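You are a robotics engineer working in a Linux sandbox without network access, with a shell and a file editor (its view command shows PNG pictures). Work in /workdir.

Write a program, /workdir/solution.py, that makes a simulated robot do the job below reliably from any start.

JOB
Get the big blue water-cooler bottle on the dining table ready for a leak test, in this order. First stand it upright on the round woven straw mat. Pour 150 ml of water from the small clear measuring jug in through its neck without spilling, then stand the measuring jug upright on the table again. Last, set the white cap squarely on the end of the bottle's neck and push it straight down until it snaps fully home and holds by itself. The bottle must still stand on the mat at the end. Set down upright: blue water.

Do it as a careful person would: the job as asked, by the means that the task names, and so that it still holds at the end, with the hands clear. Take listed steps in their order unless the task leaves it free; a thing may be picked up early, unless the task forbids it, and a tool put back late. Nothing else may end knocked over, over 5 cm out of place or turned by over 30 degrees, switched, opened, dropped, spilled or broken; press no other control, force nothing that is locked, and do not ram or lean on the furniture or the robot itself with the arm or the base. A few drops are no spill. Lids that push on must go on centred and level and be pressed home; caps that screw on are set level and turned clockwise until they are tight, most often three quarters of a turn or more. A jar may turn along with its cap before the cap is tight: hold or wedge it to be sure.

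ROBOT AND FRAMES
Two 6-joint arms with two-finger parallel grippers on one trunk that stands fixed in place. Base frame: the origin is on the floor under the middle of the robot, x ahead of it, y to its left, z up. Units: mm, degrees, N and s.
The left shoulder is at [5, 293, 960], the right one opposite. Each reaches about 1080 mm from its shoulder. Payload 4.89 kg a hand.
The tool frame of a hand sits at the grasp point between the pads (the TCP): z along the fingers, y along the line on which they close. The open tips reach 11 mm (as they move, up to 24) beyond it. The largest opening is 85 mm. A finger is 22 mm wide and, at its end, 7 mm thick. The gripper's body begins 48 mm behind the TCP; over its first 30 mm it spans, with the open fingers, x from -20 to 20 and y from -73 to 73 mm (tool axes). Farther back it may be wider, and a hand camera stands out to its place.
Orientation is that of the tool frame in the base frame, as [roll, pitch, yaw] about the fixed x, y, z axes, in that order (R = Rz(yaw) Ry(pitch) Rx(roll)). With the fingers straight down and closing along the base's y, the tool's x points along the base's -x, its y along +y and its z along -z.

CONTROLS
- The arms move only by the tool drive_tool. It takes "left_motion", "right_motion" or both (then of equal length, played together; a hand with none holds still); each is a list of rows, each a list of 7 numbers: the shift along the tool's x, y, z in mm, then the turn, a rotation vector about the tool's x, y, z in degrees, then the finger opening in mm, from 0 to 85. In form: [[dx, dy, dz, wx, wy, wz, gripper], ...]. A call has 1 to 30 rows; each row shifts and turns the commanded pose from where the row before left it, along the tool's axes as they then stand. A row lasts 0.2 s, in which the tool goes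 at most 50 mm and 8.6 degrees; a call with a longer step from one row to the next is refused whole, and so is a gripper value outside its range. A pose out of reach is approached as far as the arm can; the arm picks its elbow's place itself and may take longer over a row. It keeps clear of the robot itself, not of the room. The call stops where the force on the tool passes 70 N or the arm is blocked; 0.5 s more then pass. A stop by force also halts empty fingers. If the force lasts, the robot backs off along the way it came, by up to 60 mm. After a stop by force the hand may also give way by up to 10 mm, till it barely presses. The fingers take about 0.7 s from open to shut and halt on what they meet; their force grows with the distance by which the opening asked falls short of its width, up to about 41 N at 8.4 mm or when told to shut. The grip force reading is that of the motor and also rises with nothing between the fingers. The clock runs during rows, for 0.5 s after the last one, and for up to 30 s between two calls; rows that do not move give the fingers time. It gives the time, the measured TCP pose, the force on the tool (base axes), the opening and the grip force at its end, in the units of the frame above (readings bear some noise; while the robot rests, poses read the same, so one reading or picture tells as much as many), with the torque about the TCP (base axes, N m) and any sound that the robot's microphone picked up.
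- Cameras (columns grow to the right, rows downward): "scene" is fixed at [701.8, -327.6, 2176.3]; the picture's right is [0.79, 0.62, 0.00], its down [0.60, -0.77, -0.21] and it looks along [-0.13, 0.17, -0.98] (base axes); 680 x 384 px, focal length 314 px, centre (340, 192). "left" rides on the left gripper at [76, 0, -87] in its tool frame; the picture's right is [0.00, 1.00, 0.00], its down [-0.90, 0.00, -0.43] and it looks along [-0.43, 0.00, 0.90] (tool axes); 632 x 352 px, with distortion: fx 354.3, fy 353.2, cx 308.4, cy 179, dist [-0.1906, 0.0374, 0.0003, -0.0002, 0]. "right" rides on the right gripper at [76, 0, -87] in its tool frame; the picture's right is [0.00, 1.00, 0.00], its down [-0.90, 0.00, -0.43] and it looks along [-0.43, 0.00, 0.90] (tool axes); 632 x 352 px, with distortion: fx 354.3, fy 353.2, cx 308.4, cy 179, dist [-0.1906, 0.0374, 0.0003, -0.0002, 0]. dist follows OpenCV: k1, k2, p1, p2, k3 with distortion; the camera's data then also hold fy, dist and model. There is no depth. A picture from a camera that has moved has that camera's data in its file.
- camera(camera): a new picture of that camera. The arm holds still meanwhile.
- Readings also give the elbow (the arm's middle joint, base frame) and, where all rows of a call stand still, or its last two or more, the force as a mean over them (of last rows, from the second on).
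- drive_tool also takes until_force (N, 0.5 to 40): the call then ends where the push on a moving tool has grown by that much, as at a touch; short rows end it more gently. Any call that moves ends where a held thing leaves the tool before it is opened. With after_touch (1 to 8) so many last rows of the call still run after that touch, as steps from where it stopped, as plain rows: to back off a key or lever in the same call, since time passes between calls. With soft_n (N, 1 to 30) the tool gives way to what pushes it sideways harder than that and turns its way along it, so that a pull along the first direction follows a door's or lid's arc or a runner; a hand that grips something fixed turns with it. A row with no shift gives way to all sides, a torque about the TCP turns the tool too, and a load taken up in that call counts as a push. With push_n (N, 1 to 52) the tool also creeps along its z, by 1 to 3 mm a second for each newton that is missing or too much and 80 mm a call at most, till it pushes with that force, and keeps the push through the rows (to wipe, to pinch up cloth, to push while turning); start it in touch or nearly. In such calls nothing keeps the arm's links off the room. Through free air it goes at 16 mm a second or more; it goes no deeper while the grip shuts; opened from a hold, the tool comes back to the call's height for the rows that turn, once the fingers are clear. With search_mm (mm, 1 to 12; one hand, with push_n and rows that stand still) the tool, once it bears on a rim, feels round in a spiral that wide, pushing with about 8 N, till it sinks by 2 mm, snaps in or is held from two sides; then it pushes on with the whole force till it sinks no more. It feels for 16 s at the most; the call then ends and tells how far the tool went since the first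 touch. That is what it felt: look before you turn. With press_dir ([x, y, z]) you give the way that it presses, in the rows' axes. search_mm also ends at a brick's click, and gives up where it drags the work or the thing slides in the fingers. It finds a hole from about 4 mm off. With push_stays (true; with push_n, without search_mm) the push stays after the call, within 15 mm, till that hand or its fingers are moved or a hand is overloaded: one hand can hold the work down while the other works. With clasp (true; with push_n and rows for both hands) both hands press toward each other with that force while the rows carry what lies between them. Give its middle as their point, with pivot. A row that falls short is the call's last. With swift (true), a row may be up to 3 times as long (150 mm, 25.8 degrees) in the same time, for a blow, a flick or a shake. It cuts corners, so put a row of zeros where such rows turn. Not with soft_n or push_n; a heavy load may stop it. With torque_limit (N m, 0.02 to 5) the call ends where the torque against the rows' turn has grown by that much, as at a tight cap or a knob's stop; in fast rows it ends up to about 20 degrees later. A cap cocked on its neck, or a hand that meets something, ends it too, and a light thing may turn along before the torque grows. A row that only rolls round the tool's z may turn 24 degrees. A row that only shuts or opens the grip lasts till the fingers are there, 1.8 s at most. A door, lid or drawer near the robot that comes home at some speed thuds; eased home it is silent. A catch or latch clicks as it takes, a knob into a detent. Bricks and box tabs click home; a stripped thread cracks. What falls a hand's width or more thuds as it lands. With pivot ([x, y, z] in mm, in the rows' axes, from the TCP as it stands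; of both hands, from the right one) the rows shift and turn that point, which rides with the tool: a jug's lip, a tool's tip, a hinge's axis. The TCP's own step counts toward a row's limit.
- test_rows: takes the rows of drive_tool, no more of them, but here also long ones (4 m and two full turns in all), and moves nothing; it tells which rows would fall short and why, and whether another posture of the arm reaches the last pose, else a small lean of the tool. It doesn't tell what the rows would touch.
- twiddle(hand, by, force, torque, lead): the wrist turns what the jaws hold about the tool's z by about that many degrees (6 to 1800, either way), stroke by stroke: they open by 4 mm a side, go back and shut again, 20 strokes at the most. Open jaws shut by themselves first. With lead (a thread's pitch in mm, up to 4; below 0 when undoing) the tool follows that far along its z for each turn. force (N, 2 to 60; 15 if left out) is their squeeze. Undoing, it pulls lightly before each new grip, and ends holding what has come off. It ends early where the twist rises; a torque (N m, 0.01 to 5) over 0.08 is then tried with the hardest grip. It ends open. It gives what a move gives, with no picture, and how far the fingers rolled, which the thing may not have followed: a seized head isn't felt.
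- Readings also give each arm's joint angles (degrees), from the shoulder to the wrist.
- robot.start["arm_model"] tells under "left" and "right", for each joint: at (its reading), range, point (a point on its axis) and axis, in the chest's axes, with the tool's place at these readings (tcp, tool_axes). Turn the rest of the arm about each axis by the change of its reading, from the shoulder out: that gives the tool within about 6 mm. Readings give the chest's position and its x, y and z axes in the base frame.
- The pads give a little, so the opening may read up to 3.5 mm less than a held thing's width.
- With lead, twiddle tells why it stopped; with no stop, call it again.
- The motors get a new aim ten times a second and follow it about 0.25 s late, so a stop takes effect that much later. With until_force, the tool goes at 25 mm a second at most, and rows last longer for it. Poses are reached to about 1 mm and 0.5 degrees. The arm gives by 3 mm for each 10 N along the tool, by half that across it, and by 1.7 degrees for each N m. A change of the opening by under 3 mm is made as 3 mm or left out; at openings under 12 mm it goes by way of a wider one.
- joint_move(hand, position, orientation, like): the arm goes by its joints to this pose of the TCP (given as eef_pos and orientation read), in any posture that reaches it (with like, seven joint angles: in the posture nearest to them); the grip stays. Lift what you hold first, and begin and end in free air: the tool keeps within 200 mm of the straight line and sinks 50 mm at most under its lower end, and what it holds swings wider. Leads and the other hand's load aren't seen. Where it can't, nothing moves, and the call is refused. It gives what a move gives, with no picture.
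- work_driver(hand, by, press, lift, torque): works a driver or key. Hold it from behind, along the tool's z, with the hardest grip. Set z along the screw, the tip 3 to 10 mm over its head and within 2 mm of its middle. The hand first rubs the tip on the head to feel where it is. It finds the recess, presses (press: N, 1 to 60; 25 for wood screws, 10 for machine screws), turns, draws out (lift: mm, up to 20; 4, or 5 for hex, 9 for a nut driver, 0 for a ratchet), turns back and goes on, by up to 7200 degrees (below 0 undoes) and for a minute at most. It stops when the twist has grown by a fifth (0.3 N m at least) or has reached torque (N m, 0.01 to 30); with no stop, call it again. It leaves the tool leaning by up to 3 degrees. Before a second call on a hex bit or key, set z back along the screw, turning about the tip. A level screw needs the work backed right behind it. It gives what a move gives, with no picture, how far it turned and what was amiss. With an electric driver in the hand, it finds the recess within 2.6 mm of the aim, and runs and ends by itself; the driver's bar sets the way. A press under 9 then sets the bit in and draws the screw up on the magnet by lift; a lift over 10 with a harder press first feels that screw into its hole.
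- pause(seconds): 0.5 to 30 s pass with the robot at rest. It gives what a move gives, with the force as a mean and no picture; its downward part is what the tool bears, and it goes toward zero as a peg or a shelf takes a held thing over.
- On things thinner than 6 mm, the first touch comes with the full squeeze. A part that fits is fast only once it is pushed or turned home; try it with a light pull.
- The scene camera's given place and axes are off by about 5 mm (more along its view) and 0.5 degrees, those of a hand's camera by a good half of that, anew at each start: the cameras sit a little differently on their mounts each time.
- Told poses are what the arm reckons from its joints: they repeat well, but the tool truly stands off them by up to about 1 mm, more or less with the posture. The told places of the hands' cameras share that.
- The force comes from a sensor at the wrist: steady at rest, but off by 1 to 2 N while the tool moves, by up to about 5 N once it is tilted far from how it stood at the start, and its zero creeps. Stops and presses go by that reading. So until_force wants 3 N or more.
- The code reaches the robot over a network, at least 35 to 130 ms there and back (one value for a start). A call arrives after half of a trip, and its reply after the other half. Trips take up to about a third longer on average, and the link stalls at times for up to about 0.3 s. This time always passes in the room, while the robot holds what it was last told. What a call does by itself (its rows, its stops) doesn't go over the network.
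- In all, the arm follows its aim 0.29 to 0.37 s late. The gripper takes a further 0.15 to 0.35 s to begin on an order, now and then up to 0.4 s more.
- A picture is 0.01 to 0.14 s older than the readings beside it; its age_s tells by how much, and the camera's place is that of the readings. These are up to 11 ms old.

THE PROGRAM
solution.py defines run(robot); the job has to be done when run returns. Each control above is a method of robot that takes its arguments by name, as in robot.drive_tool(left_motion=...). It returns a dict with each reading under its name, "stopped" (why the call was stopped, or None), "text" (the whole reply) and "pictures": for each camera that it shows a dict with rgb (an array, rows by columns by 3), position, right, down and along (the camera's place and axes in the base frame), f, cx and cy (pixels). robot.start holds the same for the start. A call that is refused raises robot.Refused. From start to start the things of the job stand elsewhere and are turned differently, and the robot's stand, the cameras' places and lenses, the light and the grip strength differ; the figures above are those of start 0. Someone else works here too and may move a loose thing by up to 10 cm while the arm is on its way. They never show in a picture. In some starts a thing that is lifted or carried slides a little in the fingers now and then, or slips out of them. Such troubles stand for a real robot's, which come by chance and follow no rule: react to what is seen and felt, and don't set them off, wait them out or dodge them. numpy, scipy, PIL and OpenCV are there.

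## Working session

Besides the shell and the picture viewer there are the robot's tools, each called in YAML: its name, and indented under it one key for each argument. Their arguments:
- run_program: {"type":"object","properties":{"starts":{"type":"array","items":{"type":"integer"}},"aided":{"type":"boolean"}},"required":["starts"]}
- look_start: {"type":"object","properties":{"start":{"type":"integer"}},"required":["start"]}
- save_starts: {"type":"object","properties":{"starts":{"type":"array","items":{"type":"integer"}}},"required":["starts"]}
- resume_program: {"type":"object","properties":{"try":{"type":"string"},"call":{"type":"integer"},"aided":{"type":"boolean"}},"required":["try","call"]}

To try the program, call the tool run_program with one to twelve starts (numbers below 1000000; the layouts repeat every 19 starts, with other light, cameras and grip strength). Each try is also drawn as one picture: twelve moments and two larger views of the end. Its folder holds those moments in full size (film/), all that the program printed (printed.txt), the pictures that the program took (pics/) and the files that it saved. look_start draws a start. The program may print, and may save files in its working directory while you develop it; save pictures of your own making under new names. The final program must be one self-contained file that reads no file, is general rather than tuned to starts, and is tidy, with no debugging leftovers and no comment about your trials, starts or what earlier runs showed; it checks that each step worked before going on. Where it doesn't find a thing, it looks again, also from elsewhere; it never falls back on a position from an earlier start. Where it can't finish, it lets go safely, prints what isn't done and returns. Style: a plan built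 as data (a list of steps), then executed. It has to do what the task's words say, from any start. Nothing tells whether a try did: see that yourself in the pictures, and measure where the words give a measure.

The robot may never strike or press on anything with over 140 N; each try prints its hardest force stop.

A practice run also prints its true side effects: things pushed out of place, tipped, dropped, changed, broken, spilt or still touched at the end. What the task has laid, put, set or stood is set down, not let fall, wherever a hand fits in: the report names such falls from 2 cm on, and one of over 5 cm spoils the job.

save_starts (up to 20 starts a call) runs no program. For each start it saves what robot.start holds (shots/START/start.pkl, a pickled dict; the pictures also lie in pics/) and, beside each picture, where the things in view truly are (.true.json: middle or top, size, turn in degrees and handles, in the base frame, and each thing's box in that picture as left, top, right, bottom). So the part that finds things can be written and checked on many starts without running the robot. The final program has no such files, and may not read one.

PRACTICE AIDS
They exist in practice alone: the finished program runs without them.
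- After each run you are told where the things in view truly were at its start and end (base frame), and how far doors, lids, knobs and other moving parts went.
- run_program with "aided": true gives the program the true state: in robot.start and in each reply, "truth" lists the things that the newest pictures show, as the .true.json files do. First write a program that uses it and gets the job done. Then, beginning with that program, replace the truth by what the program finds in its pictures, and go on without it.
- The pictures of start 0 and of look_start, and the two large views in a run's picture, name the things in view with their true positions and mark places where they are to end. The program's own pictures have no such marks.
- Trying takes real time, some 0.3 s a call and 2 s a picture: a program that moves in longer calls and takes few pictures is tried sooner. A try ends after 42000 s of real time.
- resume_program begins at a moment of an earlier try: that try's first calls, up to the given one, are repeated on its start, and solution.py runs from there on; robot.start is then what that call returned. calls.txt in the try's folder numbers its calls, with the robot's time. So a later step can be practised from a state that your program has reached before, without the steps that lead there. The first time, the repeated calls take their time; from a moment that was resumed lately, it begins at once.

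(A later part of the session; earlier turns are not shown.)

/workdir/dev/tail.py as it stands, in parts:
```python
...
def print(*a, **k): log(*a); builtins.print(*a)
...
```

```bash
cd /workdir; cmp solution.py dev/solution_r077.py && echo same; ls -d runs/07[78]_*; for n in 1105 1106; do echo "-- $n"; ls runs/077_start$n 2>&1 | head; tail -3 runs/077_start$n/calls.txt 2>/dev/null; cat runs/077_start$n/printed.txt 2>/dev/null; done; ls runs/077_start1100 runs/077_start1100/film | tr '\n' ' '
```

```text
same
runs/077_start1100
runs/077_start1101
runs/077_start1102
runs/077_start1103
runs/077_start1104
runs/077_start1105
runs/077_start1106
runs/077_start1107
runs/077_start1108
runs/077_start1109
-- 1105
pics
printed.txt
solution.py
Could not make room for the bottle: the left arm was stopped: stopped in row 7 (left hand): the held thing left the tool; the commanded pose is now the measured one.
Could not check the amount poured: the views of the water do not agree.
About 149 ml have been poured.
-- 1106
pics
printed.txt
solution.py
About 149 ml have been poured.
runs/077_start1100: calls.txt film film.png pics printed.txt solution.py  runs/077_start1100/film: 00_0s.png 01_7s.png 02_30s.png 03_44s.png 04_63s.png 05_81s.png 06_120s.png 07_141s.png 08_169s.png 09_190s.png 10_224s.png 11_243s.png 
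```

```bash
cd /workdir; for n in 1100 1101 1102 1103 1104 1105 1106 1107 1108 1109; do echo "$n $(stat -c %y runs/077_start$n/solution.py | cut -c12-19) $(stat -c %y runs/077_start$n/printed.txt | cut -c12-19) last pic: $(ls runs/077_start$n/pics/*.png | tail -1 | xargs basename) $(ls -t runs/077_start$n/pics/*.png | head -1 | xargs stat -c %y | cut -c12-19)"; done; python3 - <<'EOF'
import cv2, numpy as np, glob
ims=[]
for n in (1100,1101,1102,1103,1104,1107,1108,1109):
    f=cv2.imread(f'/workdir/runs/077_start{n}/film.png'); im=cv2.resize(f[618:],(800,238))
    cv2.putText(im,str(n),(5,25),0,0.8,(0,255,255),2); ims.append(im)
cv2.imwrite('/workdir/ana/ends77.png',np.vstack([np.hstack(ims[i:i+2]) for i in range(0,8,2)]))
ims=[]
for n in (1105,1106):
    row=[]
    for p in sorted(glob.glob(f'/workdir/runs/077_start{n}/pics/*.png'))[-3:]:
        im=cv2.resize(cv2.imread(p),(500,280)); cv2.putText(im,f'{n} '+p.split('/')[-1],(5,22),0,0.6,(0,255,255),2); row.append(im)
    ims.append(np.hstack(row))
cv2.imwrite('/workdir/ana/cut77.png',np.vstack(ims))
EOF
```

```text
1100 03:16:02 07:11:45 last pic: 119_right.png 00:00:00
1101 03:16:55 07:09:28 last pic: 122_right.png 00:00:00
1102 03:16:02 07:11:31 last pic: 107_right.png 00:00:00
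1103 03:17:49 07:20:11 last pic: 121_right.png 00:00:00
1104 03:16:03 07:11:56 last pic: 107_right.png 00:00:00
1105 03:16:55 05:38:20 last pic: 139_left.png 00:00:00
1106 03:17:51 05:02:40 last pic: 104_left.png 00:00:00
1107 03:16:55 07:25:12 last pic: 124_right.png 00:00:00
1108 03:16:03 07:16:11 last pic: 106_right.png 00:00:00
1109 03:16:56 07:16:47 last pic: 107_right.png 00:00:00
```

View /workdir/ana/ends77.png

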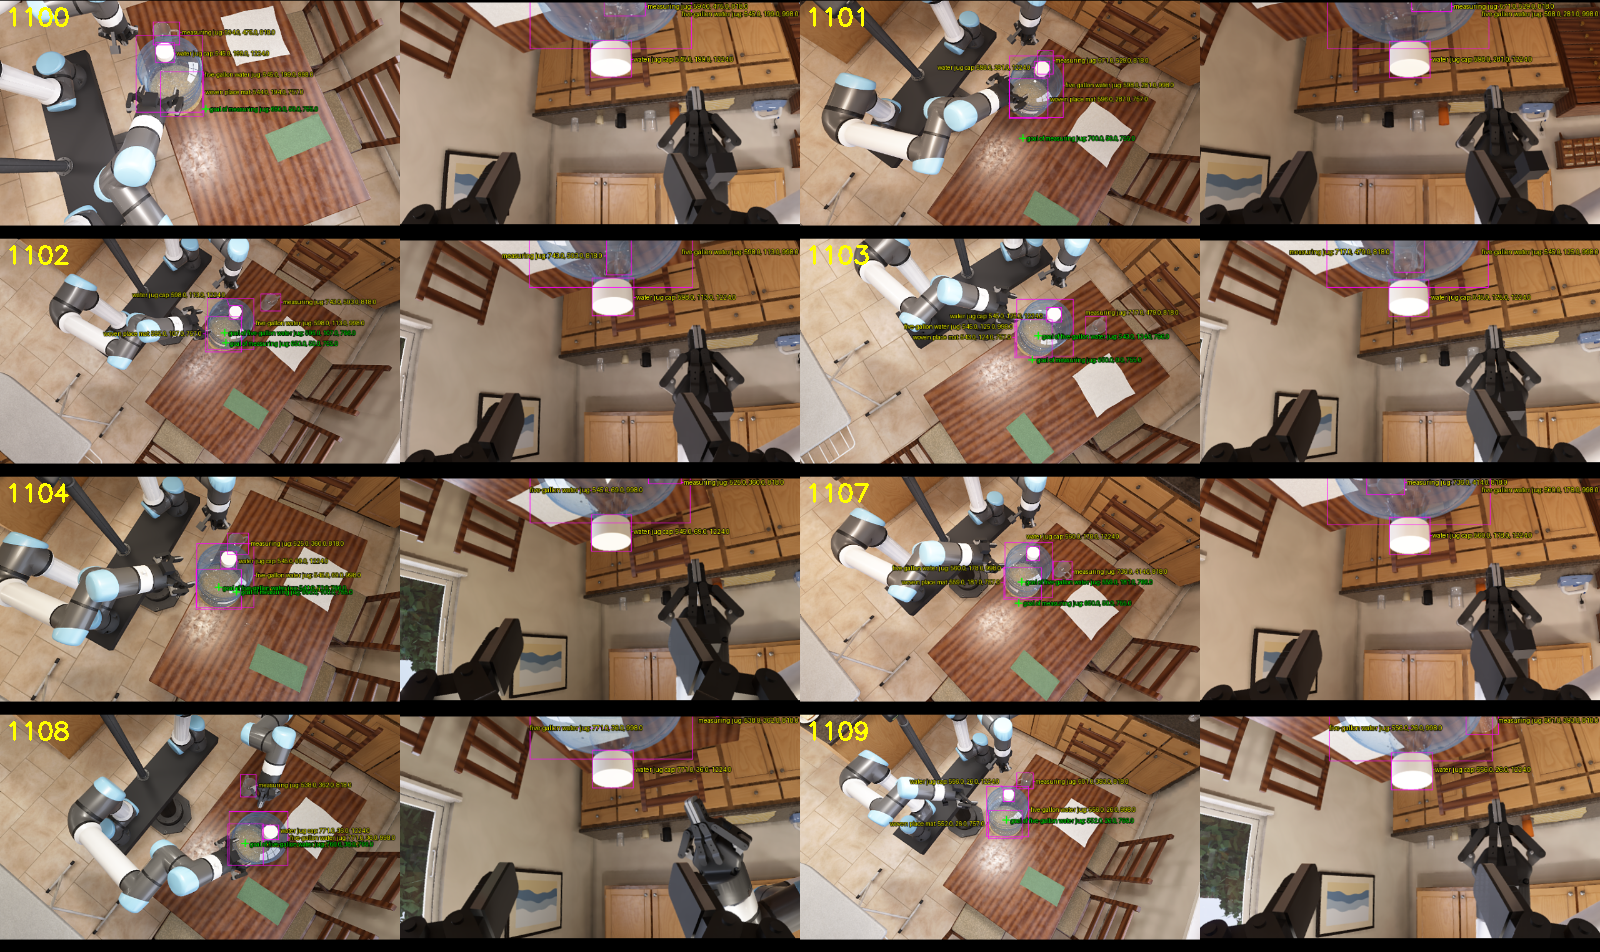

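View /workdir/ana/cut77.png

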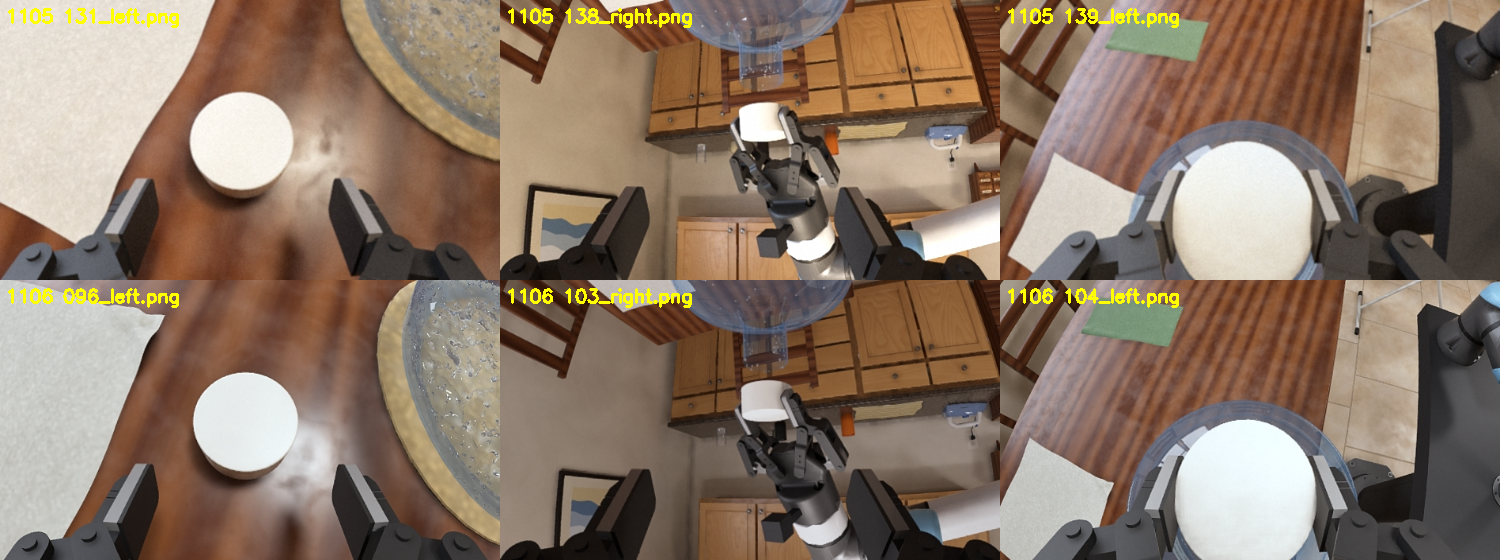

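```bash
cd /workdir; cmp solution.py dev/solution_r077.py && echo same; for n in 1100 1101 1102 1103 1104 1105 1106 1107 1108 1109; do echo "$n pics dir changed $(stat -c %y runs/077_start$n/pics | cut -c12-19)"; done; echo; python3 - <<'EOF'
import glob
for r in sorted(glob.glob('/workdir/runs/057_*')+glob.glob('/workdir/runs/062_*')+glob.glob('/workdir/runs/077_*')):
    try: L=[l.split() for l in open(r+'/calls.txt') if l[:1].isdigit()]
    except OSError: continue
    cams=[i for i,l in enumerate(L) if l[3]=='camera']
    if len(cams)<3: continue
    a,b=cams[-3],cams[-2]
    print(r[-13:],'seat calls (s):',[round(float(L[i][1])-float(L[i-1][1]),1) for i in range(a+1,b)])
EOF
```

```text
same
1100 pics dir changed 07:11:45
1101 pics dir changed 07:09:28
1102 pics dir changed 07:11:31
1103 pics dir changed 07:20:11
1104 pics dir changed 07:11:56
1105 pics dir changed 06:29:10
1106 pics dir changed 05:52:27
1107 pics dir changed 07:25:12
1108 pics dir changed 07:16:11
1109 pics dir changed 07:16:47

057_start1000 seat calls (s): [2.5, 1.4, 3.0, 1.5, 2.1]
057_start1001 seat calls (s): [2.4, 1.5, 3.0, 1.3, 2.0]
057_start1002 seat calls (s): [2.5, 1.3, 1.2, 6.2, 1.3, 2.1]
057_start1003 seat calls (s): [2.6, 1.5, 1.2, 6.6, 1.3, 2.1]
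057_start1004 seat calls (s): [2.7, 1.4, 1.2, 8.2, 1.5, 2.1]
057_start1005 seat calls (s): [2.5, 1.4, 1.2, 6.0, 1.4, 2.1]
057_start1006 seat calls (s): [2.5, 1.2, 2.9, 1.4, 2.1]
057_start1007 seat calls (s): [2.5, 1.4, 3.0, 1.3, 2.1]
057_start1008 seat calls (s): [2.2, 1.5, 1.2, 7.2, 1.3, 2.1]
057_start1009 seat calls (s): [2.5, 1.4, 3.2, 1.5, 2.2]
062_start1029 seat calls (s): [2.6, 1.4, 1.2, 6.6, 1.3, 2.2]
062_start1030 seat calls (s): [2.5, 1.3, 1.3, 6.0, 1.7, 2.1]
062_start1031 seat calls (s): [2.5, 1.4, 2.9, 1.3, 2.2]
062_start1032 seat calls (s): [2.6, 1.4, 1.3, 5.6, 1.5, 2.1]
062_start1033 seat calls (s): [2.5, 1.4, 1.2, 5.5, 1.3, 2.1]
062_start1034 seat calls (s): [2.5, 1.4, 1.2, 6.6, 1.3, 2.2]
062_start1035 seat calls (s): [2.4, 1.4, 3.0, 1.2, 2.1]
062_start1036 seat calls (s): []
062_start1037 seat calls (s): [2.4, 1.4, 1.3, 6.2, 1.7, 2.2]
062_start1038 seat calls (s): [2.5, 1.4, 1.2, 7.7, 1.4, 2.1]
077_start1100 seat calls (s): [2.6, 1.6, 3.1, 1.5, 2.2]
077_start1101 seat calls (s): [2.6, 1.5, 3.1, 1.5, 2.2]
077_start1102 seat calls (s): [2.4, 1.4, 1.1, 6.7, 1.4, 2.1]
077_start1103 seat calls (s): [2.5, 1.5, 1.2, 6.7, 1.5, 2.1]
077_start1104 seat calls (s): [2.5, 1.5, 1.2, 6.3, 1.3, 2.1]
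077_start1107 seat calls (s): [2.6, 1.5, 3.0, 1.6, 2.1]
077_start1108 seat calls (s): [2.5, 1.4, 1.3, 6.1, 1.3, 2.1]
077_start1109 seat calls (s): [2.4, 1.3, 1.3, 6.4, 1.4, 2.1]
```

run_program:
  starts: [1124,1125,1110,1111]
  aided: false

```text
start 1124: the program ran to its end; ended at 278 s after 113 calls; force stops 0; side effects: none; picture: runs/078_start1124/film.png
truly, at the start (base frame, mm): five-gallon water jug middle [664.0, -179.0, 994.0], turned -104.0 degrees; woven place mat middle [641.0, 235.0, 757.0], turned 76.0 degrees; measuring jug middle [535.0, 507.0, 818.0], turned -118.0 degrees; dining table top [650.0, 50.0, 755.0], turned 90.0 degrees
truly, at the end (base frame, mm): five-gallon water jug middle [640.0, 238.0, 998.0], turned -104.0 degrees; woven place mat middle [641.0, 235.0, 757.0], turned 76.0 degrees; measuring jug middle [538.0, 505.0, 818.0], turned -125.0 degrees; water jug cap middle [640.0, 238.0, 1224.0], turned 91.0 degrees
Could not take the jug: the jug has slid far in the fingers.
About 140 ml have been poured.
The bottle stands on the mat, filled and capped.

start 1125: the program ran to its end; ended at 234 s after 95 calls; force stops 0; side effects: none; picture: runs/078_start1125/film.png
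truly, at the start (base frame, mm): five-gallon water jug middle [544.0, -150.0, 994.0], turned 172.0 degrees; woven place mat middle [575.0, 194.0, 757.0], turned -23.0 degrees; measuring jug middle [487.0, 460.0, 818.0], turned -137.0 degrees; dining table top [650.0, 50.0, 755.0], turned 90.0 degrees
truly, at the end (base frame, mm): five-gallon water jug middle [577.0, 198.0, 998.0], turned 172.0 degrees; woven place mat middle [575.0, 194.0, 757.0], turned -23.0 degrees; measuring jug middle [495.0, 457.0, 818.0], turned -145.0 degrees; dining table top [650.0, 50.0, 755.0], turned 90.0 degrees; water jug cap middle [577.0, 198.0, 1224.0], turned 58.0 degrees
About 154 ml have been poured.
The bottle stands on the mat, filled and capped.

start 1110: the program ran to its end; ended at 244 s after 97 calls; force stops 0; side effects: none; picture: runs/078_start1110/film.png
truly, at the start (base frame, mm): five-gallon water jug middle [701.0, -328.0, 994.0], turned 4.0 degrees; woven place mat middle [572.0, 167.0, 757.0], turned 36.0 degrees; measuring jug middle [474.0, 538.0, 818.0], turned 99.0 degrees; dining table top [650.0, 0.0, 755.0], turned 90.0 degrees
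truly, at the end (base frame, mm): five-gallon water jug middle [571.0, 164.0, 998.0], turned 4.0 degrees; woven place mat middle [572.0, 167.0, 757.0], turned 36.0 degrees; measuring jug middle [476.0, 536.0, 818.0], turned 101.0 degrees; dining table top [650.0, 0.0, 755.0], turned 90.0 degrees; water jug cap middle [571.0, 164.0, 1224.0], turned 72.0 degrees
About 150 ml have been poured.
The bottle stands on the mat, filled and capped.

start 1111: the program ran to its end; ended at 249 s after 112 calls; force stops 0; side effects: none; picture: runs/078_start1111/film.png
truly, at the start (base frame, mm): five-gallon water jug middle [640.0, -276.0, 994.0], turned 51.0 degrees; woven place mat middle [566.0, 123.0, 757.0], turned 10.0 degrees; measuring jug middle [577.0, 513.0, 818.0], turned -82.0 degrees; dining table top [650.0, 100.0, 755.0], turned 90.0 degrees
truly, at the end (base frame, mm): five-gallon water jug middle [567.0, 110.0, 998.0], turned 50.0 degrees; woven place mat middle [566.0, 123.0, 757.0], turned 10.0 degrees; measuring jug middle [579.0, 513.0, 818.0], turned -86.0 degrees; dining table top [650.0, 100.0, 755.0], turned 90.0 degrees; water jug cap middle [567.0, 110.0, 1224.0], turned 90.0 degrees
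Could not stand the bottle on the mat: the bottle does not hang in the fingers.
Could not stand the bottle on the mat: the bottle does not hang in the fingers.
About 142 ml have been poured.
The bottle stands on the mat, filled and capped.
```

```bash
cd /workdir; cmp solution.py dev/solution_r077.py && cmp solution.py runs/078_start1124/solution.py && echo same; python3 - <<'EOF'
import cv2, numpy as np
ims=[]
for n in (1124,1125,1110,1111):
    f=cv2.imread(f'/workdir/runs/078_start{n}/film.png'); im=cv2.resize(f[618:],(900,268))
    cv2.putText(im,str(n),(5,25),0,0.8,(0,255,255),2); ims.append(im)
cv2.imwrite('/workdir/ana/ends78.png',np.vstack([np.hstack(ims[i:i+2]) for i in range(0,4,2)]))
EOF
sed -n 10,52p runs/078_start1111/calls.txt | cut -c1-60 | paste - - - ; ls runs/078_start1111/pics/*.png | xargs -n1 basename | head -22 | tr '\n' ' '
```

```text
same
10 25.6 s camera	11 30.1 s drive_tool	12 30.2 s camera
13 32.4 s drive_tool	14 32.4 s camera	15 36.9 s drive_tool
16 37.0 s camera	17 42.8 s drive_tool	18 44.8 s drive_tool
19 47.2 s drive_tool	20 47.3 s camera	21 51.2 s drive_tool
22 52.7 s pause	23 53.8 s drive_tool	24 55.2 s drive_tool
25 57.5 s drive_tool	26 59.3 s drive_tool	27 59.4 s camera
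28 61.7 s drive_tool	29 61.8 s camera	30 67.4 s drive_tool
31 69.4 s drive_tool	32 73.3 s drive_tool	33 73.3 s camera
34 87.0 s drive_tool	35 87.1 s camera	36 88.6 s drive_tool
37 88.7 s camera	38 90.1 s drive_tool	39 90.2 s camera
40 91.6 s drive_tool	41 92.7 s drive_tool	42 95.0 s drive_tool
43 97.2 s drive_tool	44 99.1 s drive_tool	45 99.1 s camera
46 101.6 s drive_tool	47 101.7 s camera	48 107.7 s drive_tool
49 109.7 s drive_tool	50 112.2 s drive_tool	51 112.2 s camera
52 114.7 s drive_tool		
000_left.png 000_right.png 000_scene.png 001_scene.png 004_left.png 006_left.png 011_left.png 013_left.png 016_left.png 018_left.png 021_right.png 026_left.png 035_left.png 037_right.png 043_left.png 046_left.png 048_left.png 050_left.png 058_left.png 060_right.png 065_left.png 068_left.png xargs: basename: terminated by signal 13
```

View /workdir/ana/ends78.png

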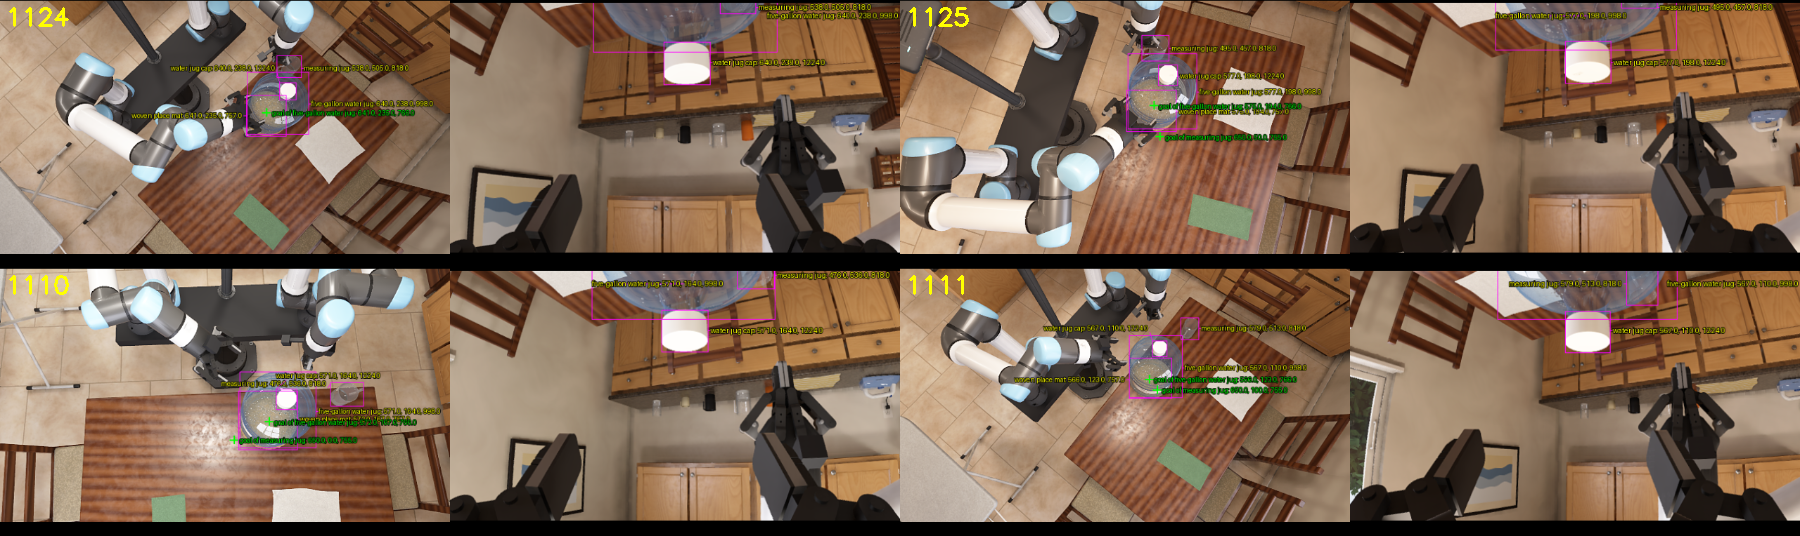

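View /workdir/runs/078_start1111/film.png

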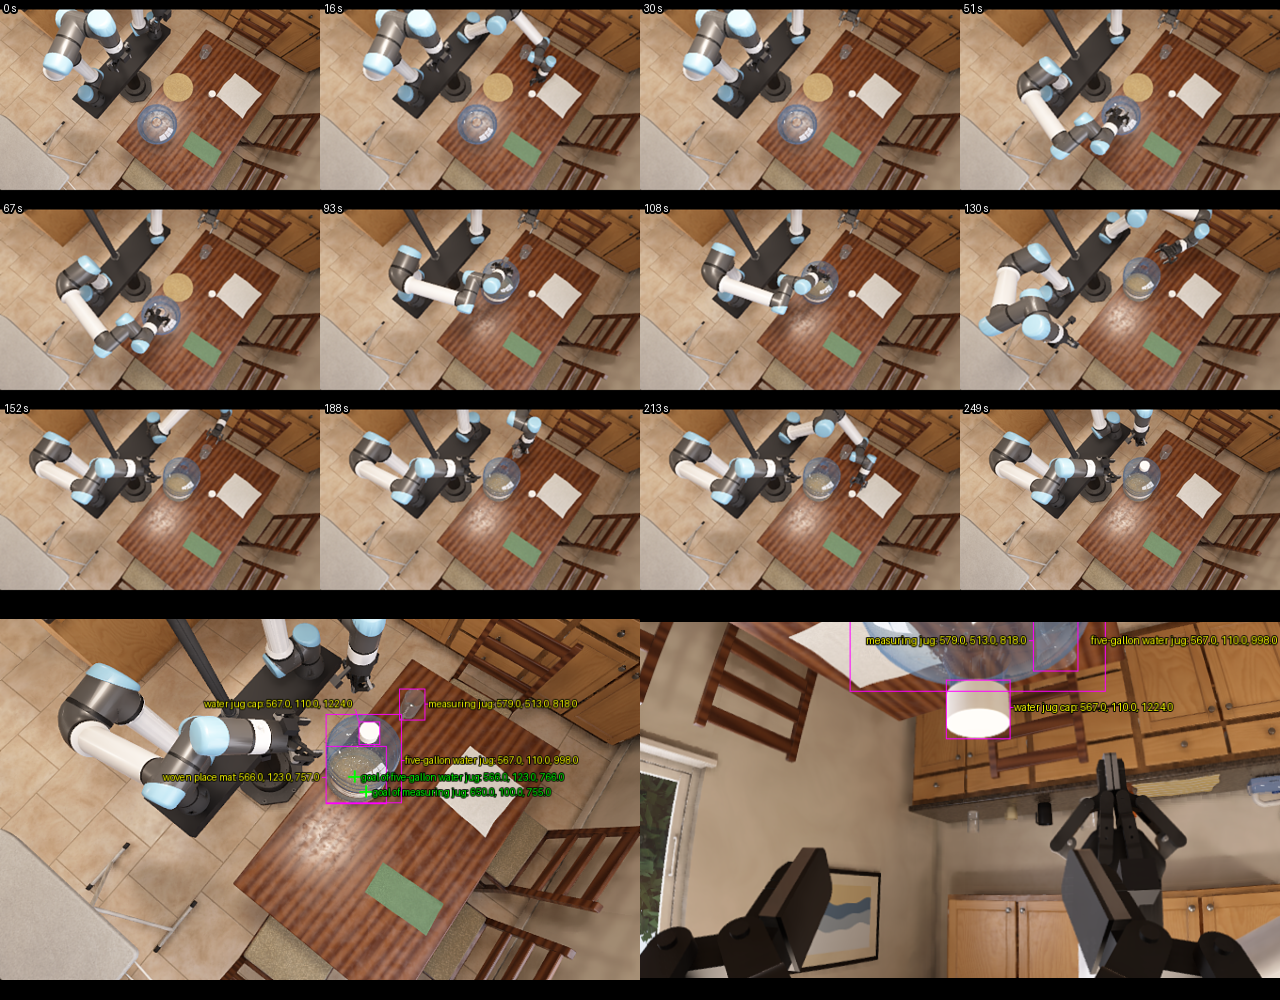

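```bash
cd /workdir; cmp solution.py runs/078_start1111/solution.py && cmp solution.py runs/077_start1100/solution.py && echo "solution.py is the tested file"; grep -c "open(\|pickle\|truth" solution.py; grep -H "" runs/07[78]_*/printed.txt | grep -v "stands on the mat" | sed 's|runs/07._start||; s|/printed.txt||' | cut -c1-130
```

```text
solution.py is the tested file
0
1100:About 149 ml have been poured.
1101:About 147 ml have been poured.
1102:About 153 ml have been poured.
1103:About 158 ml have been poured.
1104:About 154 ml have been poured.
1105:Could not make room for the bottle: the left arm was stopped: stopped in row 7 (left hand): the held thing left the tool; the
1105:Could not check the amount poured: the views of the water do not agree.
1105:About 149 ml have been poured.
1106:About 149 ml have been poured.
1107:Could not check the amount poured: the water in the jug cannot be seen from two sides.
1107:About 145 ml have been poured.
1108:About 142 ml have been poured.
1109:About 150 ml have been poured.
1110:About 150 ml have been poured.
1111:Could not stand the bottle on the mat: the bottle does not hang in the fingers.
1111:Could not stand the bottle on the mat: the bottle does not hang in the fingers.
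1111:About 142 ml have been poured.
1124:Could not take the jug: the jug has slid far in the fingers.
1124:About 140 ml have been poured.
1125:About 154 ml have been poured.
```

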